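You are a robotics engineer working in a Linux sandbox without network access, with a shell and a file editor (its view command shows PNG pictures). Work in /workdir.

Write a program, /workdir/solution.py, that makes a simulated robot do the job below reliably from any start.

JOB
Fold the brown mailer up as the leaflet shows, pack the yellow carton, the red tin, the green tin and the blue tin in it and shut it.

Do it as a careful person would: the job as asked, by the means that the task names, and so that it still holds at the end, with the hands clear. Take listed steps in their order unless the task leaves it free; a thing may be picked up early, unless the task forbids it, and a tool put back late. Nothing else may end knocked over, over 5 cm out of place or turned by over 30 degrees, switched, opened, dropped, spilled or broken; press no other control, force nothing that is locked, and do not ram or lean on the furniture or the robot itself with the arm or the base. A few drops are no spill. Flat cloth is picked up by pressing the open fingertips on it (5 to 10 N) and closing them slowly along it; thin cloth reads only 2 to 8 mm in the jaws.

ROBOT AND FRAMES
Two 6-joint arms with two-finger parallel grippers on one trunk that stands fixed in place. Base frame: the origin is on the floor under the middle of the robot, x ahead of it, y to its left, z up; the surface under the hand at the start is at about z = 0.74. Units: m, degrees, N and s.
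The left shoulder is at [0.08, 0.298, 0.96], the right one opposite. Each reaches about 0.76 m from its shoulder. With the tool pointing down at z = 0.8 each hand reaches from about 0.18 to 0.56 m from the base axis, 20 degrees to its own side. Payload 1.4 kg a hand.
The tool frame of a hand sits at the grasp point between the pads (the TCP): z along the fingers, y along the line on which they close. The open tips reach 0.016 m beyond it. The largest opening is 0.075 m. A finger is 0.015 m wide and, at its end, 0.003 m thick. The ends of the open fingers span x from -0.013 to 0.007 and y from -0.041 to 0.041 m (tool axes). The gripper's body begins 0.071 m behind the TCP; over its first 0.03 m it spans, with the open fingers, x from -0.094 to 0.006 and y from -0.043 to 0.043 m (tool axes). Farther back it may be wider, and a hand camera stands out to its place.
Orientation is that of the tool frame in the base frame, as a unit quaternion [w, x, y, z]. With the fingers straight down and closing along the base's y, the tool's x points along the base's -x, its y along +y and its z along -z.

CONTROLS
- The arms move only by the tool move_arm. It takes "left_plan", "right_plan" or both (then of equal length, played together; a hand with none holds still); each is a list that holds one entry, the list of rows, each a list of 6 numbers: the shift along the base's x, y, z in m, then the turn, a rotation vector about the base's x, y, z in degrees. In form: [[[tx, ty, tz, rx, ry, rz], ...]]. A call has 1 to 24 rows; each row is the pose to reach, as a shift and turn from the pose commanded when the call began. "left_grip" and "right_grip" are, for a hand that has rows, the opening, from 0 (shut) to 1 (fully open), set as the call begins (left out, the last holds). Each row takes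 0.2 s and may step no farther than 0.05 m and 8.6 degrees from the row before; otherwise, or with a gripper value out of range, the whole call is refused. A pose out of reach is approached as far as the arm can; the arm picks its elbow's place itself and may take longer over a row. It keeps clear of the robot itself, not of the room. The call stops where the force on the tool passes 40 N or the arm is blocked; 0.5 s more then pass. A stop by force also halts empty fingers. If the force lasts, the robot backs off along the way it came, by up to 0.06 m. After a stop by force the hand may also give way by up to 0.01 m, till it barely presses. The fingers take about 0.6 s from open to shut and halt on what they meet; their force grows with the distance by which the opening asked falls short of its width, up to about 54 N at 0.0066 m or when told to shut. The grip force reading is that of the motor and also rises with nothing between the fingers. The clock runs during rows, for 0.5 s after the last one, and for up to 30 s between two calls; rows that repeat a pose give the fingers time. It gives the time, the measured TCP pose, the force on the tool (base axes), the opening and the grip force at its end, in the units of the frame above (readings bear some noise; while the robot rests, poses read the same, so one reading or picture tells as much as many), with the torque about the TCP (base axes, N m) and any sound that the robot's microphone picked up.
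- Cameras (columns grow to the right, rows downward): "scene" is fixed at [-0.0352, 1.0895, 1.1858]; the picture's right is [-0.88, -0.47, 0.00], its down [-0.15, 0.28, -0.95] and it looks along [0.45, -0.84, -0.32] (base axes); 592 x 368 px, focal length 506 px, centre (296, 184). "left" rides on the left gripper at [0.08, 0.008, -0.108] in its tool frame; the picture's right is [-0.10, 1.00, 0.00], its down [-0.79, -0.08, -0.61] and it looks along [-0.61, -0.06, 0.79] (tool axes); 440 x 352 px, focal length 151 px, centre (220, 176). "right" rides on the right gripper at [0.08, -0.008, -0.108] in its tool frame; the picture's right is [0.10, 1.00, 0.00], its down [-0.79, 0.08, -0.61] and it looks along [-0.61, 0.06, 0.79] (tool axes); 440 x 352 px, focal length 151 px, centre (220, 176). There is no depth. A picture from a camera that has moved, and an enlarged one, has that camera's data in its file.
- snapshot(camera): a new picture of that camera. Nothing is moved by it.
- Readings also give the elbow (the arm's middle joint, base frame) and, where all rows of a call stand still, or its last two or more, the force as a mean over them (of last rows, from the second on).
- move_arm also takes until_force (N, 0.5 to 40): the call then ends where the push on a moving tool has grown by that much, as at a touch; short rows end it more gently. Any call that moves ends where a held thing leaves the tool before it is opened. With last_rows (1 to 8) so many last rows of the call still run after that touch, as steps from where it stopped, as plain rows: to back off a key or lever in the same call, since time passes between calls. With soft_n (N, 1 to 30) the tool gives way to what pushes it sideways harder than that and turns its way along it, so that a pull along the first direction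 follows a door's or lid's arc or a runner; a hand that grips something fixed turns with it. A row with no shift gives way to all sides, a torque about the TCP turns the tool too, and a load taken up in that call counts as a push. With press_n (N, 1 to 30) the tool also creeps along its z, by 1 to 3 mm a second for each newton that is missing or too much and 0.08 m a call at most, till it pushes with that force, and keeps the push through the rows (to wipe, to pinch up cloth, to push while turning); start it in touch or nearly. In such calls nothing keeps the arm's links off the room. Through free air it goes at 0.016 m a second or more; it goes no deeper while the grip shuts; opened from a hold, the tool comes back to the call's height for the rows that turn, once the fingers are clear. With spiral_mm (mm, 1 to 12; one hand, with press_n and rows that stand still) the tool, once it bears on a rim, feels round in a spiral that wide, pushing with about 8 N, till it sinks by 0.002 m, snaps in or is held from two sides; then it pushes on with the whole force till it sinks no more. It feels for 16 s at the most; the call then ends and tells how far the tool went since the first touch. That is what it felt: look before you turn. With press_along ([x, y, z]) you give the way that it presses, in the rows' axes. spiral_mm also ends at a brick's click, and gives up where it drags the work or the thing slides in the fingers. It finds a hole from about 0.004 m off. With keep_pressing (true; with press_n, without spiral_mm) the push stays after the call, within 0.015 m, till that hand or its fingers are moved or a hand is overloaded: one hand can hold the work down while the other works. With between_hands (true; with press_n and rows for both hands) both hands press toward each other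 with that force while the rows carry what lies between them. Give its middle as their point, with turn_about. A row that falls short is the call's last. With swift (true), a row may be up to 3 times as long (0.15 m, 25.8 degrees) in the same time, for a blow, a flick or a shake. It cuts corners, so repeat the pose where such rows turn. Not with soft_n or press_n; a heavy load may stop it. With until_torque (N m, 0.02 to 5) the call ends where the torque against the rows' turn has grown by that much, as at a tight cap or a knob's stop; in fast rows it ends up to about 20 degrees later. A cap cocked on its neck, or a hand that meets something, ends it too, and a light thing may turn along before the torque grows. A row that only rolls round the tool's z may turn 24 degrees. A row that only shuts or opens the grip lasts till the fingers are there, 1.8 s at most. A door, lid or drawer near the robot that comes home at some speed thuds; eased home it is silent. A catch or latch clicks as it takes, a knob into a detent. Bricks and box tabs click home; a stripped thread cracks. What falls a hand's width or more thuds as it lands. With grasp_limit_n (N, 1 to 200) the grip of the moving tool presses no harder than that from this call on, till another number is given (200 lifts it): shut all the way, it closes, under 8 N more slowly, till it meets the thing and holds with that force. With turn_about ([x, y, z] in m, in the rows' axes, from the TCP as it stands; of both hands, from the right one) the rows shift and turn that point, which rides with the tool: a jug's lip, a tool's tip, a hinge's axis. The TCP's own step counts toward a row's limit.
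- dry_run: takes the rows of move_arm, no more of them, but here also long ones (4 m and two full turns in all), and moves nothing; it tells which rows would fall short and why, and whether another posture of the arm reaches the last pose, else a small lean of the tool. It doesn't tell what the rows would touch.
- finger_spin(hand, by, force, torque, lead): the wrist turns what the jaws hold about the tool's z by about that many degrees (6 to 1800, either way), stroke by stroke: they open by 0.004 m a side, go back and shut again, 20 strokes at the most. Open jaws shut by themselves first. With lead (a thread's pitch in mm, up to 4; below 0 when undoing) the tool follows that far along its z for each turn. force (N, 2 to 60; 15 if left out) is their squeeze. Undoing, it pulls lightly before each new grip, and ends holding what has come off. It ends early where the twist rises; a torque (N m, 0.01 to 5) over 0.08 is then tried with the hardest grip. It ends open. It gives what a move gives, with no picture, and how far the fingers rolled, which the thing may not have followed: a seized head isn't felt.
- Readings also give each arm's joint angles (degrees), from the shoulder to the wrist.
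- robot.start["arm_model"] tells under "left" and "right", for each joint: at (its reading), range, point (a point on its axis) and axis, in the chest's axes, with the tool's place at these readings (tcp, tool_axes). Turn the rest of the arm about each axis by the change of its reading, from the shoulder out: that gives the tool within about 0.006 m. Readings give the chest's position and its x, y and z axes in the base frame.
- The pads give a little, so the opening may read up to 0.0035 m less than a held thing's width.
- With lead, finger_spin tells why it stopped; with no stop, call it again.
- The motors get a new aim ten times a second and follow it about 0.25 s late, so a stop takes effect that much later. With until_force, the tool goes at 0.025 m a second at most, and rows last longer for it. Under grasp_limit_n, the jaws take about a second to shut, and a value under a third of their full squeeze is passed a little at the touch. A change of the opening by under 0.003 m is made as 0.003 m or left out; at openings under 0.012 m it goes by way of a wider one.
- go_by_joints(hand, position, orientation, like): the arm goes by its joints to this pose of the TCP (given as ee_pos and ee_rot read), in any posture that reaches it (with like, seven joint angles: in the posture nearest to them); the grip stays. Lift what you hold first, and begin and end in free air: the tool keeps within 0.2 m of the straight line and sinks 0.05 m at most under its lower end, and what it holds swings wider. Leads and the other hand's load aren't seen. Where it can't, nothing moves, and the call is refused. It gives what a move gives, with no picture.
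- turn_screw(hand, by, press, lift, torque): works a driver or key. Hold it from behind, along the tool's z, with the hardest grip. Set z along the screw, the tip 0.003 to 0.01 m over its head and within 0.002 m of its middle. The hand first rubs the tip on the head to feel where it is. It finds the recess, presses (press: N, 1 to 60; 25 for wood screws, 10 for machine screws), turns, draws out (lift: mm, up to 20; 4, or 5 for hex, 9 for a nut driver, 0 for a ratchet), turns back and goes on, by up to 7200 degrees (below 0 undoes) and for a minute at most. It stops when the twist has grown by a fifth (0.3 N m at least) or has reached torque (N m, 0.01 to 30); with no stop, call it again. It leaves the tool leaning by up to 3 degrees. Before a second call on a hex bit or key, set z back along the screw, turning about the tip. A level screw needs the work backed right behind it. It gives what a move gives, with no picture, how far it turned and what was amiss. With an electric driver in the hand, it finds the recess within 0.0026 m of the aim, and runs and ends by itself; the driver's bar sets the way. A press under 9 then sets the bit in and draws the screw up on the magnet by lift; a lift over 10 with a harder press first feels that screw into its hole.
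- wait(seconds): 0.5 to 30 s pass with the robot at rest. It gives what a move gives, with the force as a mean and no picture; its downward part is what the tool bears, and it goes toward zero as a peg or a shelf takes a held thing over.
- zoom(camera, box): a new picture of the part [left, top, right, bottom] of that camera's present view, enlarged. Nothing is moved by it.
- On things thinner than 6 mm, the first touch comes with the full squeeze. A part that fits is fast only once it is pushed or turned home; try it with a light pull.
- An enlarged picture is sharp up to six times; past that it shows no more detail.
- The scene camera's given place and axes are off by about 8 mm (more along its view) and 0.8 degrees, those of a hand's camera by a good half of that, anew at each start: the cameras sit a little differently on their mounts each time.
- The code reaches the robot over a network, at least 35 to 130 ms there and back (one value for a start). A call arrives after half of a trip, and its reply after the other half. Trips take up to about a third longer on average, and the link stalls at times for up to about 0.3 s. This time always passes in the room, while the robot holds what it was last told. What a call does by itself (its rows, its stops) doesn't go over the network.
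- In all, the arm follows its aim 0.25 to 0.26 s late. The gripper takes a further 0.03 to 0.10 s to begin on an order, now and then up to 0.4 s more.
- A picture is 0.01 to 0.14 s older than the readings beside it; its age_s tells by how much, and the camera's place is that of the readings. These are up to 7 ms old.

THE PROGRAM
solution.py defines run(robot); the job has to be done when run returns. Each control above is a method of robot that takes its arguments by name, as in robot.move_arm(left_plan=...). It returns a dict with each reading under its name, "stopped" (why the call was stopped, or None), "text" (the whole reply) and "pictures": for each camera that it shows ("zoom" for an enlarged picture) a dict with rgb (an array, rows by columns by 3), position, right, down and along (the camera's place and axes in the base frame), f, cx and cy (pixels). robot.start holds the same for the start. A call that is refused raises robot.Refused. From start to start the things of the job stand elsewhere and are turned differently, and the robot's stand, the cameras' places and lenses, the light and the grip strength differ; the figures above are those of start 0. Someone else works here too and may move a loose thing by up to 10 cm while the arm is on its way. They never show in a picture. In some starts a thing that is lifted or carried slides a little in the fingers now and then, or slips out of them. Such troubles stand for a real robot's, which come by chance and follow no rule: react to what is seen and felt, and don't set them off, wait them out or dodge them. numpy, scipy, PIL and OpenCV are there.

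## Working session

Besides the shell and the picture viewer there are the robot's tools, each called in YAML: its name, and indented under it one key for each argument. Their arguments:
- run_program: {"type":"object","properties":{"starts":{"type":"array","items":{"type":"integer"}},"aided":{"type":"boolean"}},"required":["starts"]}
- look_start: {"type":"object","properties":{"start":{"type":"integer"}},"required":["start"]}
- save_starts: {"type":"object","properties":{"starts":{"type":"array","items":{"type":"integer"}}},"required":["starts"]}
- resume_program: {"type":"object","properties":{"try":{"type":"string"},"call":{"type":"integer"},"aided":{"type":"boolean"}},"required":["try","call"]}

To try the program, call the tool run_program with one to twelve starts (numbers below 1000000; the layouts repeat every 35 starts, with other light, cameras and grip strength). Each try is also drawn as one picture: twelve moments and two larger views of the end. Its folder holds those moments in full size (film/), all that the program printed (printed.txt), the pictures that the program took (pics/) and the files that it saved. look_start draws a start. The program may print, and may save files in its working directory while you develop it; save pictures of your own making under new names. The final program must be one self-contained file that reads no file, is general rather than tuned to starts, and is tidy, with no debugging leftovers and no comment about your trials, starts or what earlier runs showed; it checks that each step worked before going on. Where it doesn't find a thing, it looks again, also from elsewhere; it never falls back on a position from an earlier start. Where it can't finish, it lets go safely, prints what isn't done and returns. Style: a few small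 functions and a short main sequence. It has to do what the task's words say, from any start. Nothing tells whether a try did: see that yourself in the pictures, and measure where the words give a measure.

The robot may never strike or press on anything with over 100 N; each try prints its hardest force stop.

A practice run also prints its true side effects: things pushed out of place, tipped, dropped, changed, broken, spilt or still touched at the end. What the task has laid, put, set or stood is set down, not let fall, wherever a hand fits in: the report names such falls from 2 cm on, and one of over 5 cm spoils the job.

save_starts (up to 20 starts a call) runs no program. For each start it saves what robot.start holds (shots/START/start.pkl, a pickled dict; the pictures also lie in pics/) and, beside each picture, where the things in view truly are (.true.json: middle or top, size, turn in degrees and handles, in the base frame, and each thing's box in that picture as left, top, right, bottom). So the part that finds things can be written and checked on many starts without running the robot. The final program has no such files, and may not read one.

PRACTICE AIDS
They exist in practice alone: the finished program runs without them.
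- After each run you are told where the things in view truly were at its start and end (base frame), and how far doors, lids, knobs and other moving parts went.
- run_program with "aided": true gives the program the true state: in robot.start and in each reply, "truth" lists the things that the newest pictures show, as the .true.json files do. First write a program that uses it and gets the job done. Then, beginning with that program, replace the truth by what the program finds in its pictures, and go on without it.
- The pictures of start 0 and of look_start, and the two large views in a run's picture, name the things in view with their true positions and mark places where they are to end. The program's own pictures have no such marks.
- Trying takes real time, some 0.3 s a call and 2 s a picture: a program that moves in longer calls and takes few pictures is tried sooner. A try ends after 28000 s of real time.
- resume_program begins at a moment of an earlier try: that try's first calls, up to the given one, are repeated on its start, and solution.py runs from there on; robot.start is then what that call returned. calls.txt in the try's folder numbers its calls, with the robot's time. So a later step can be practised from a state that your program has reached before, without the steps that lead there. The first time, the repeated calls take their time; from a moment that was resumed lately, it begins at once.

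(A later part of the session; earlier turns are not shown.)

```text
truly, at the start (base frame, m): brown mailer middle [0.324, -0.134, 0.741], turned -82.0 degrees; yellow carton middle [0.546, -0.324, 0.751], turned -52.0 degrees; brown mailer inside top [0.328, -0.134, 0.743], turned -82.0 degrees; red tin middle [0.237, 0.205, 0.75], turned -14.0 degrees; green tin middle [0.452, 0.162, 0.75], turned -14.0 degrees; blue tin middle [0.4, -0.45, 0.75], turned -133.0 degrees; brown mailer left wall top middle [0.299, 0.036, 0.741], turned to 0.0 degrees (shut 90.0, open 0.0); brown mailer left inner wall middle [0.294, 0.071, 0.741], turned to 0.0 degrees (shut 90.0, open 0.0); brown mailer right outer wall middle [0.344, -0.269, 0.741], turned to 0.0 degrees (shut 90.0, open 0.0); brown mailer right wall top middle [0.349, -0.304, 0.741], turned to 0.0 degrees (shut 90.0, open 0.0); brown mailer left outer wall middle [0.304, 0.0, 0.741], turned to 0.0 degrees (shut 90.0, open 0.0); brown mailer right front ear middle [0.248, -0.275, 0.741], turned to -0.0 degrees (shut 90.0, open 0.0); brown mailer right inner wall middle [0.354, -0.339, 0.741], turned to 0.0 degrees (shut 90.0, open 0.0); brown mailer left front ear middle [0.211, -0.021, 0.741], turned to -0.0 degrees (shut 90.0, open 0.0); brown mailer right back ear middle [0.437, -0.248, 0.741], turned to 0.0 degrees (shut 90.0, open 0.0); brown mailer left back ear middle [0.399, 0.007, 0.741], turned to 0.0 degrees (shut 90.0, open 0.0)
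truly, at the end (base frame, m): brown mailer middle [0.35, -0.023, 0.741], turned -130.0 degrees; brown mailer left wall top middle [0.415, 0.054, 0.807], turned to 87.2 degrees (shut 90.0, open 0.0); brown mailer right wall top middle [0.285, -0.1, 0.806], turned to 92.0 degrees (shut 90.0, open 0.0); brown mailer front wall middle [0.301, 0.019, 0.774], turned to 89.2 degrees (shut 90.0, open 0.0); brown mailer tuck flap middle [0.303, 0.017, 0.773], turned to 88.7 degrees (shut 90.0, open 0.0); brown mailer lid middle [0.35, -0.023, 0.804], turned to 90.9 degrees (shut 90.0, open 0.0); brown mailer left lid wing middle [0.409, 0.046, 0.78], turned to 92.8 degrees (shut 90.0, open 0.0); brown mailer left inner wall middle [0.412, 0.051, 0.775], turned to 92.1 degrees (shut 90.0, open 0.0); brown mailer left outer wall middle [0.417, 0.056, 0.774], turned to 89.6 degrees (shut 90.0, open 0.0); brown mailer right lid wing middle [0.292, -0.092, 0.78], turned to 92.8 degrees (shut 90.0, open 0.0); brown mailer right outer wall middle [0.283, -0.102, 0.774], turned to 89.6 degrees (shut 90.0, open 0.0); brown mailer right inner wall middle [0.288, -0.097, 0.774], turned to 87.3 degrees (shut 90.0, open 0.0); brown mailer back wall middle [0.398, -0.064, 0.774], turned to 91.2 degrees (shut 90.0, open 0.0); leaflet middle [0.69, 0.266, 0.873], turned -89.0 degrees
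truly, parts that move: brown mailer left wall top turns from 90 (shut) to 0 (open) degrees: 0 at the start, -0.6 to 88.6 on the way, 87.2 at the end; brown mailer left inner wall turns from 90 (shut) to 0 (open) degrees: 0 at the start, -0.1 to 107.3 on the way, 92.1 at the end; brown mailer right outer wall turns from 90 (shut) to 0 (open) degrees: 0 at the start, -0.2 to 90.4 on the way, 89.6 at the end; brown mailer right wall top turns from 90 (shut) to 0 (open) degrees: 0 at the start, -0.2 to 98.9 on the way, 92 at the end; brown mailer left outer wall turns from 90 (shut) to 0 (open) degrees: 0 at the start, -0.2 to 90.4 on the way, 89.6 at the end; brown mailer right front ear turns from 90 (shut) to 0 (open) degrees: -0 at the start, -29.9 to 153.7 on the way, 89.6 at the end; brown mailer right inner wall turns from 90 (shut) to 0 (open) degrees: 0 at the start, -0.1 to 108.3 on the way, 87.3 at the end; brown mailer left front ear turns from 90 (shut) to 0 (open) degrees: -0 at the start, -54.5 to 151 on the way, 89.6 at the end

start 335: the program ran to its end; ended at 2442 s after 1377 calls; force stops 1, the hardest at 40 N; side effects: none; picture: runs/120_start335/film.png
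truly, at the start (base frame, m): brown mailer middle [0.378, -0.047, 0.741], turned -90.0 degrees; yellow carton middle [0.284, -0.276, 0.751], turned 118.0 degrees; brown mailer inside top [0.382, -0.047, 0.743], turned -90.0 degrees; red tin middle [0.355, 0.273, 0.75], turned 96.0 degrees; green tin middle [0.503, 0.165, 0.75], turned -87.0 degrees; blue tin middle [0.626, -0.344, 0.75], turned -69.0 degrees; brown mailer left front ear middle [0.282, 0.081, 0.741], turned to -0.0 degrees (shut 90.0, open 0.0); brown mailer left outer wall middle [0.377, 0.089, 0.741], turned to 0.0 degrees (shut 90.0, open 0.0); brown mailer left wall top middle [0.376, 0.125, 0.741], turned to 0.0 degrees (shut 90.0, open 0.0); brown mailer left inner wall middle [0.376, 0.16, 0.741], turned to 0.0 degrees (shut 90.0, open 0.0); brown mailer front wall middle [0.281, -0.047, 0.741], turned to 0.0 degrees (shut 90.0, open 0.0); brown mailer right front ear middle [0.283, -0.176, 0.741], turned to -0.0 degrees (shut 90.0, open 0.0); brown mailer left back ear middle [0.472, 0.083, 0.741], turned to 0.0 degrees (shut 90.0, open 0.0); brown mailer right outer wall middle [0.379, -0.183, 0.741], turned to 0.0 degrees (shut 90.0, open 0.0); brown mailer right wall top middle [0.379, -0.219, 0.741], turned to 0.0 degrees (shut 90.0, open 0.0); brown mailer right inner wall middle [0.379, -0.254, 0.741], turned to 0.0 degrees (shut 90.0, open 0.0)
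truly, at the end (base frame, m): brown mailer middle [0.355, -0.027, 0.741], turned -129.0 degrees; brown mailer left wall top middle [0.418, 0.05, 0.806], turned to 92.8 degrees (shut 90.0, open 0.0); brown mailer left outer wall middle [0.42, 0.053, 0.774], turned to 89.6 degrees (shut 90.0, open 0.0); brown mailer right wall top middle [0.291, -0.105, 0.806], turned to 92.1 degrees (shut 90.0, open 0.0); brown mailer left lid wing middle [0.412, 0.042, 0.78], turned to 94.9 degrees (shut 90.0, open 0.0); brown mailer left inner wall middle [0.416, 0.047, 0.774], turned to 86.5 degrees (shut 90.0, open 0.0); brown mailer right lid wing middle [0.297, -0.097, 0.78], turned to 92.9 degrees (shut 90.0, open 0.0); brown mailer right outer wall middle [0.289, -0.107, 0.774], turned to 89.6 degrees (shut 90.0, open 0.0); brown mailer right inner wall middle [0.294, -0.102, 0.774], turned to 87.3 degrees (shut 90.0, open 0.0); brown mailer back wall middle [0.404, -0.067, 0.774], turned to 91.2 degrees (shut 90.0, open 0.0); brown mailer lid middle [0.355, -0.027, 0.804], turned to 90.9 degrees (shut 90.0, open 0.0); brown mailer front wall middle [0.305, 0.014, 0.774], turned to 89.2 degrees (shut 90.0, open 0.0); brown mailer tuck flap middle [0.307, 0.012, 0.773], turned to 88.7 degrees (shut 90.0, open 0.0); leaflet middle [0.666, 0.357, 0.873], turned -93.0 degrees
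truly, parts that move: brown mailer left front ear turns from 90 (shut) to 0 (open) degrees: -0 at the start, -48.3 to 151.7 on the way, 89.6 at the end; brown mailer left outer wall turns from 90 (shut) to 0 (open) degrees: 0 at the start, -0.2 to 91 on the way, 89.6 at the end; brown mailer left wall top turns from 90 (shut) to 0 (open) degrees: 0 at the start, -3.3 to 94.2 on the way, 92.8 at the end; brown mailer left inner wall turns from 90 (shut) to 0 (open) degrees: 0 at the start, -0.2 to 106.8 on the way, 86.5 at the end; brown mailer front wall turns from 90 (shut) to 0 (open) degrees: 0 at the start, 0 to 151.9 on the way, 89.2 at the end; brown mailer right front ear turns from 90 (shut) to 0 (open) degrees: -0 at the start, -48.3 to 152.7 on the way, 89.6 at the end; brown mailer left back ear turns from 90 (shut) to 0 (open) degrees: 0 at the start, -25 to 151.2 on the way, 89.6 at the end; brown mailer right outer wall turns from 90 (shut) to 0 (open) degrees: 0 at the start, -0.2 to 90.4 on the way, 89.6 at the end

start 338: the program ran to its end; ended at 2328 s after 1354 calls; force stops 0; side effects: none; picture: runs/120_start338/film.png
truly, at the start (base frame, m): brown mailer middle [0.345, -0.115, 0.741], turned -82.0 degrees; yellow carton middle [0.37, -0.457, 0.751], turned 179.0 degrees; brown mailer inside top [0.349, -0.115, 0.743], turned -82.0 degrees; red tin middle [0.254, 0.268, 0.75], turned 46.0 degrees; green tin middle [0.455, 0.148, 0.75], turned 26.0 degrees; blue tin middle [0.491, -0.422, 0.75], turned -145.0 degrees; brown mailer left outer wall middle [0.325, 0.019, 0.741], turned to 0.0 degrees (shut 90.0, open 0.0); brown mailer left wall top middle [0.32, 0.055, 0.741], turned to 0.0 degrees (shut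 90.0, open 0.0); brown mailer left front ear middle [0.232, -0.002, 0.741], turned to -0.0 degrees (shut 90.0, open 0.0); brown mailer left inner wall middle [0.315, 0.09, 0.741], turned to 0.0 degrees (shut 90.0, open 0.0); brown mailer left back ear middle [0.42, 0.026, 0.741], turned to 0.0 degrees (shut 90.0, open 0.0); brown mailer front wall middle [0.25, -0.129, 0.741], turned to 0.0 degrees (shut 90.0, open 0.0); brown mailer right front ear middle [0.27, -0.257, 0.741], turned to -0.0 degrees (shut 90.0, open 0.0); brown mailer back wall middle [0.441, -0.101, 0.741], turned to -0.0 degrees (shut 90.0, open 0.0); brown mailer right outer wall middle [0.365, -0.25, 0.741], turned to 0.0 degrees (shut 90.0, open 0.0); brown mailer right wall top middle [0.37, -0.285, 0.741], turned to 0.0 degrees (shut 90.0, open 0.0)
truly, at the end (base frame, m): brown mailer middle [0.348, -0.027, 0.741], turned -132.0 degrees; brown mailer left wall top middle [0.415, 0.047, 0.807], turned to 89.3 degrees (shut 90.0, open 0.0); brown mailer left front ear middle [0.389, 0.071, 0.773], turned to 89.6 degrees (shut 90.0, open 0.0); brown mailer left lid wing middle [0.409, 0.04, 0.78], turned to 92.7 degrees (shut 90.0, open 0.0); brown mailer left outer wall middle [0.418, 0.05, 0.774], turned to 89.6 degrees (shut 90.0, open 0.0); brown mailer right wall top middle [0.281, -0.102, 0.806], turned to 91.5 degrees (shut 90.0, open 0.0); brown mailer left inner wall middle [0.413, 0.044, 0.775], turned to 90.1 degrees (shut 90.0, open 0.0); brown mailer right lid wing middle [0.287, -0.096, 0.78], turned to 89.1 degrees (shut 90.0, open 0.0); brown mailer right outer wall middle [0.279, -0.104, 0.774], turned to 89.6 degrees (shut 90.0, open 0.0); brown mailer right inner wall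 middle [0.284, -0.099, 0.774], turned to 87.8 degrees (shut 90.0, open 0.0); brown mailer lid middle [0.349, -0.027, 0.804], turned to 90.9 degrees (shut 90.0, open 0.0); brown mailer back wall middle [0.396, -0.07, 0.774], turned to 91.2 degrees (shut 90.0, open 0.0); brown mailer front wall middle [0.301, 0.016, 0.774], turned to 89.2 degrees (shut 90.0, open 0.0); brown mailer tuck flap middle [0.303, 0.014, 0.773], turned to 88.7 degrees (shut 90.0, open 0.0); leaflet middle [0.668, 0.314, 0.873], turned -90.0 degrees
truly, parts that move: brown mailer left outer wall turns from 90 (shut) to 0 (open) degrees: 0 at the start, -0.3 to 91.7 on the way, 89.6 at the end; brown mailer left wall top turns from 90 (shut) to 0 (open) degrees: 0 at the start, -2.2 to 92.6 on the way, 89.3 at the end; brown mailer left front ear turns from 90 (shut) to 0 (open) degrees: -0 at the start, -49.9 to 152.3 on the way, 89.6 at the end; brown mailer left inner wall turns from 90 (shut) to 0 (open) degrees: 0 at the start, -0.1 to 109.5 on the way, 90.1 at the end; brown mailer left back ear turns from 90 (shut) to 0 (open) degrees: 0 at the start, -28.6 to 152.7 on the way, 89.6 at the end; brown mailer front wall turns from 90 (shut) to 0 (open) degrees: 0 at the start, 0 to 152.4 on the way, 89.2 at the end; brown mailer right front ear turns from 90 (shut) to 0 (open) degrees: -0 at the start, -27 to 150.6 on the way, 89.6 at the end; brown mailer back wall turns from 90 (shut) to 0 (open) degrees: -0 at the start, -0.2 to 148.2 on the way, 91.2 at the end

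start 341: the program ran to its end; ended at 2501 s after 1418 calls; force stops 2, the hardest at 40 N; side effects: none; picture: runs/120_start341/film.png
truly, at the start (base frame, m): brown mailer middle [0.299, 0.008, 0.741], turned -127.0 degrees; yellow carton middle [0.424, -0.32, 0.751], turned 128.0 degrees; brown mailer inside top [0.302, 0.005, 0.743], turned -127.0 degrees; red tin middle [0.321, 0.263, 0.75], turned -92.0 degrees; green tin middle [0.475, 0.267, 0.75], turned -100.0 degrees; blue tin middle [0.217, -0.318, 0.75], turned 120.0 degrees; brown mailer left front ear middle [0.302, 0.168, 0.741], turned to -0.0 degrees (shut 90.0, open 0.0); brown mailer left outer wall middle [0.382, 0.116, 0.741], turned to 0.0 degrees (shut 90.0, open 0.0); brown mailer left wall top middle [0.404, 0.144, 0.741], turned to 0.0 degrees (shut 90.0, open 0.0); brown mailer front wall middle [0.223, 0.066, 0.741], turned to 0.0 degrees (shut 90.0, open 0.0); brown mailer right back ear middle [0.297, -0.152, 0.741], turned to 0.0 degrees (shut 90.0, open 0.0); brown mailer left inner wall middle [0.425, 0.172, 0.741], turned to 0.0 degrees (shut 90.0, open 0.0); brown mailer right lid wing middle [0.381, -0.202, 0.741], turned to 0.0 degrees (shut 90.0, open 0.0); brown mailer left back ear middle [0.453, 0.052, 0.741], turned to 0.0 degrees (shut 90.0, open 0.0); brown mailer right outer wall middle [0.217, -0.1, 0.741], turned to 0.0 degrees (shut 90.0, open 0.0); brown mailer right wall top middle [0.195, -0.129, 0.741], turned to 0.0 degrees (shut 90.0, open 0.0)
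truly, at the end (base frame, m): brown mailer middle [0.365, -0.01, 0.741], turned -138.0 degrees; brown mailer left wall top middle [0.439, 0.058, 0.807], turned to 86.1 degrees (shut 90.0, open 0.0); brown mailer left front ear middle [0.415, 0.084, 0.773], turned to 89.6 degrees (shut 90.0, open 0.0); brown mailer left lid wing middle [0.432, 0.051, 0.78], turned to 92.8 degrees (shut 90.0, open 0.0); brown mailer left outer wall middle [0.442, 0.06, 0.774], turned to 89.6 degrees (shut 90.0, open 0.0); brown mailer left inner wall middle [0.436, 0.055, 0.775], turned to 93.2 degrees (shut 90.0, open 0.0); brown mailer right wall top middle [0.291, -0.077, 0.806], turned to 92.5 degrees (shut 90.0, open 0.0); brown mailer right lid wing middle [0.297, -0.072, 0.78], turned to 90.4 degrees (shut 90.0, open 0.0); brown mailer lid middle [0.365, -0.01, 0.804], turned to 90.9 degrees (shut 90.0, open 0.0); brown mailer right outer wall middle [0.288, -0.079, 0.774], turned to 89.6 degrees (shut 90.0, open 0.0); brown mailer right inner wall middle [0.294, -0.075, 0.774], turned to 86.8 degrees (shut 90.0, open 0.0); brown mailer front wall middle [0.322, 0.038, 0.774], turned to 89.2 degrees (shut 90.0, open 0.0); brown mailer back wall middle [0.408, -0.057, 0.774], turned to 91.2 degrees (shut 90.0, open 0.0); brown mailer tuck flap middle [0.324, 0.036, 0.773], turned to 88.7 degrees (shut 90.0, open 0.0); leaflet middle [0.633, 0.333, 0.873], turned -91.0 degrees
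truly, parts that move: brown mailer left front ear turns from 90 (shut) to 0 (open) degrees: -0 at the start, -39.3 to 155.1 on the way, 89.6 at the end; brown mailer left outer wall turns from 90 (shut) to 0 (open) degrees: 0 at the start, -0.2 to 90.4 on the way, 89.6 at the end; brown mailer left wall top turns from 90 (shut) to 0 (open) degrees: 0 at the start, -0.5 to 89.6 on the way, 86.1 at the end; brown mailer front wall turns from 90 (shut) to 0 (open) degrees: 0 at the start, 0 to 149.6 on the way, 89.2 at the end; brown mailer right back ear turns from 90 (shut) to 0 (open) degrees: 0 at the start, -52.6 to 156.5 on the way, 89.6 at the end; brown mailer left inner wall turns from 90 (shut) to 0 (open) degrees: 0 at the start, -0.9 to 109.7 on the way, 93.2 at the end; brown mailer right lid wing turns from 90 (shut) to 0 (open) degrees: 0 at the start, -23.8 to 153.2 on the way, 90.4 at the end; brown mailer left back ear turns from 90 (shut) to 0 (open) degrees: 0 at the start, -31.5 to 144.4 on the way, 89.6 at the end
```

```bash
cd /workdir; cmp solution.py dev/solution_120.py && cmp solution.py runs/120_start341/solution.py && echo same file; wc -c runs/120_start*/printed.txt; cat runs/120_start*/printed.txt; cat dev/ends.py; python3 dev/ends.py 120
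```

```text
same file
0 runs/120_start312/printed.txt
0 runs/120_start313/printed.txt
0 runs/120_start315/printed.txt
0 runs/120_start317/printed.txt
0 runs/120_start320/printed.txt
0 runs/120_start323/printed.txt
0 runs/120_start326/printed.txt
0 runs/120_start329/printed.txt
0 runs/120_start332/printed.txt
0 runs/120_start335/printed.txt
0 runs/120_start338/printed.txt
0 runs/120_start341/printed.txt
0 total
"""ends.py run : last scene zoom of each try, and the packed view"""
import sys, glob, os, re
from PIL import Image, ImageDraw
run=sys.argv[1]
ds=sorted(glob.glob(f'runs/{run}_start*'), key=lambda d:int(d.split('start')[1]))
if len(sys.argv)>2: ds=[d for d in ds if d.split('start')[1] in sys.argv[2].split(',')]
def pics(d): return sorted(glob.glob(d+'/pics/*.png'), key=lambda f:int(os.path.basename(f).split('_')[0]))
W=Image.new('RGB',(4*400,((len(ds)+3)//4)*280),'white'); V=W.copy()
for i,d in enumerate(ds):
    ps=pics(d)
    im=Image.open(ps[-1]).convert('RGB'); w,h=im.size
    im=im.crop((int(w*.22),int(h*.25),int(w*.78),int(h*.8))).resize((400,280),Image.LANCZOS)
    ImageDraw.Draw(im).text((4,4),d.split('/')[1],fill='red'); W.paste(im,(i%4*400,i//4*280))
    kinds=[os.path.basename(f).split('_')[1][:-4] for f in ps]
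    k=len(ps)
    while k>=3 and kinds[k-3:k]==['left','right','zoom']: k-=3
    im=Image.open(ps[k-1]).convert('RGB').resize((400,280),Image.LANCZOS)
    ImageDraw.Draw(im).text((4,4),d.split('/')[1]+' '+os.path.basename(ps[k-1]),fill='red'); V.paste(im,(i%4*400,i//4*280))
W.save('/tmp/a.png'); V.save('/tmp/b.png')
```

View /tmp/a.png

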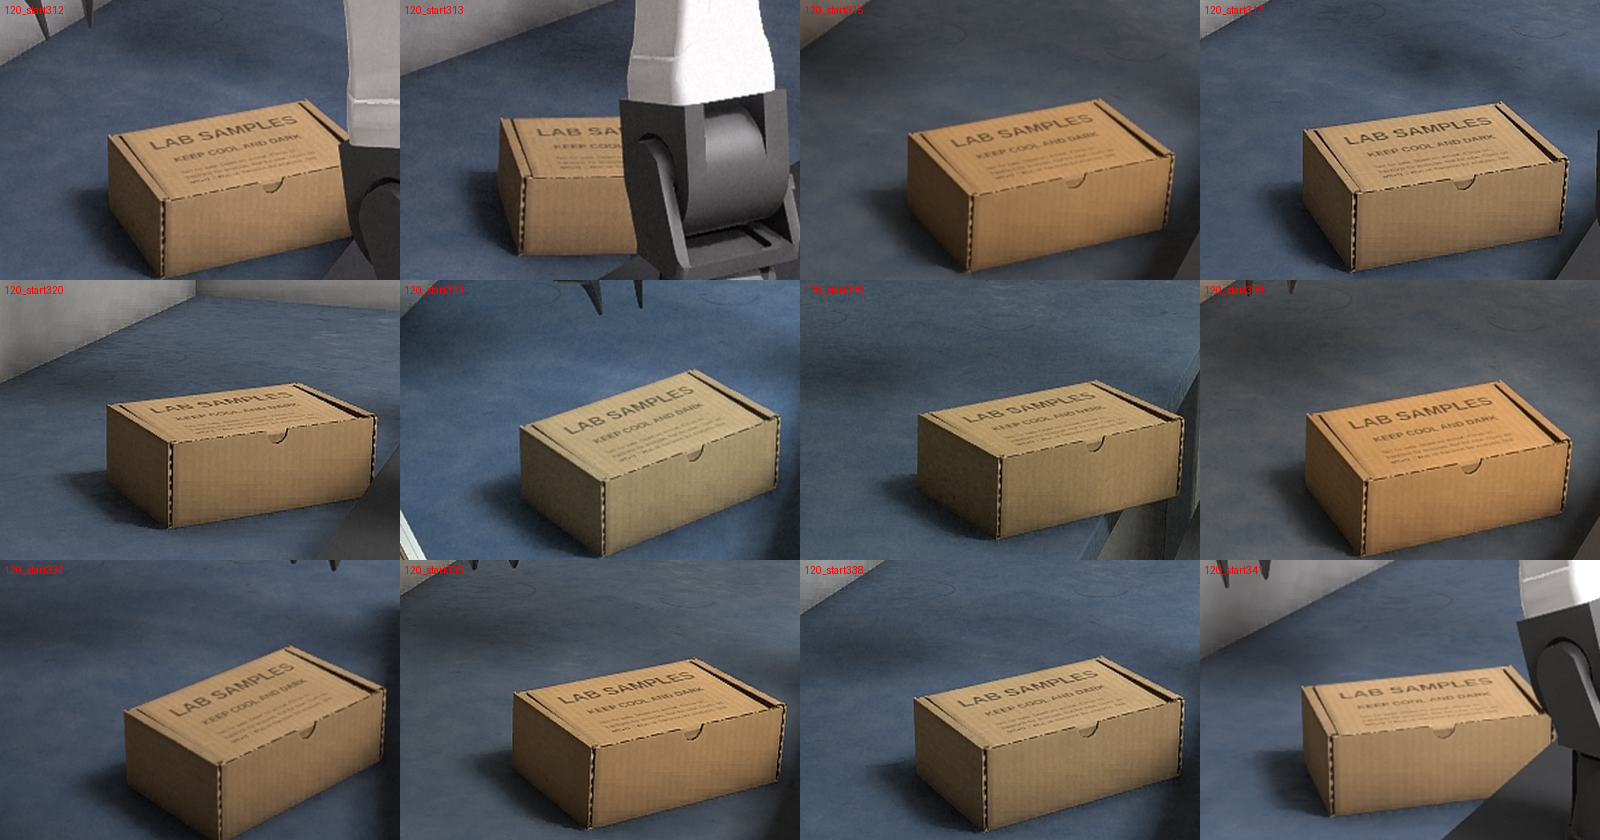

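View /tmp/b.png

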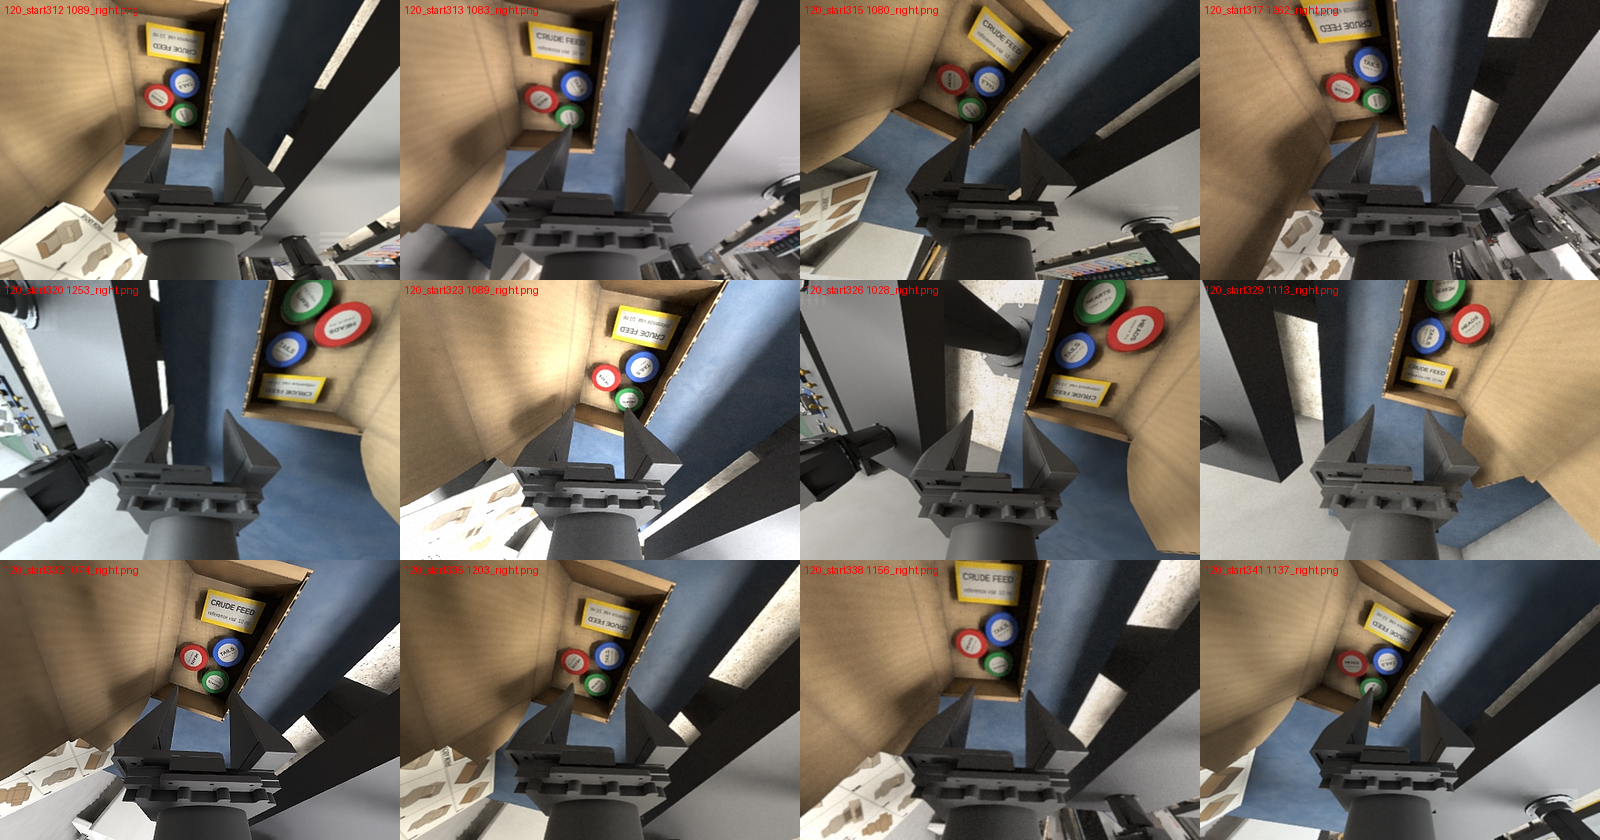

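```bash
cd /workdir; head -20 solution.py; grep -n -i "trial\|debug\|earlier run\|start [0-9]\|truth\|pickle\|open(\|todo" solution.py; grep -c "#" solution.py; grep "#" solution.py | cut -c1-140; cmp solution.py runs/120_start312/solution.py && echo "same as the tested file"
```

```text
"""Fold the brown mailer, pack the carton and the three tins in it, and shut it.

The mailer is modelled as hinged panels and fitted to the cameras' pictures; the flat blank also serves to learn
where the hands truly are. Each fold is planned on that model, played, checked by sight, and done anew if it failed.
The main sequence is at the end of the file.
"""
import copy
import itertools
from functools import partial

import cv2
import numpy as np
from scipy.ndimage import map_coordinates
from scipy.optimize import least_squares
from scipy.spatial.transform import Rotation

SIDE = {'left': 1, 'right': -1}
OTHER = {'left': 'right', 'right': 'left'}
TABLE = 0.74
X, Y, Z = np.eye(3)
20
# ---------------------------------------------------------------- geometry
# ---------------------------------------------------------------- arm kinematics
# ---------------------------------------------------------------- the mailer as a tree of hinged panels
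# ---------------------------------------------------------------- seeing the mailer
# ---------------------------------------------------------------- seeing the leaflet and the goods
# ---------------------------------------------------------------- one arm: its true pose and the room it takes
SOFTNESS = np.array([0.12, 0.14, 0.22, 2.6, 2.8, 2.5])  # degrees that a joint gives way for each N m
LEAST_ELBOW = 34  # a straighter arm strays from its way
# ---------------------------------------------------------------- both arms in the room
# ---------------------------------------------------------------- learning where the hands truly are
# ---------------------------------------------------------------- planning strokes
# ---------------------------------------------------------------- holding and sliding the mailer
# ---------------------------------------------------------------- moving the goods
# ---------------------------------------------------------------- the strokes that fold the walls
# Raising a side, step by step: the angles of its outer, top and inner creases, how far from the inner crease the
# fingertips touch, the hand's lean, and its push (N). The fingers let it spring back once, to set on near the crease.
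# Rolling it over with the jaws astride: the same, but with the air at the outer fingertip in place of a push.
# ---------------------------------------------------------------- shutting
# ---------------------------------------------------------------- the steps of the leaflet
# ---------------------------------------------------------------- the job
same as the tested file
```

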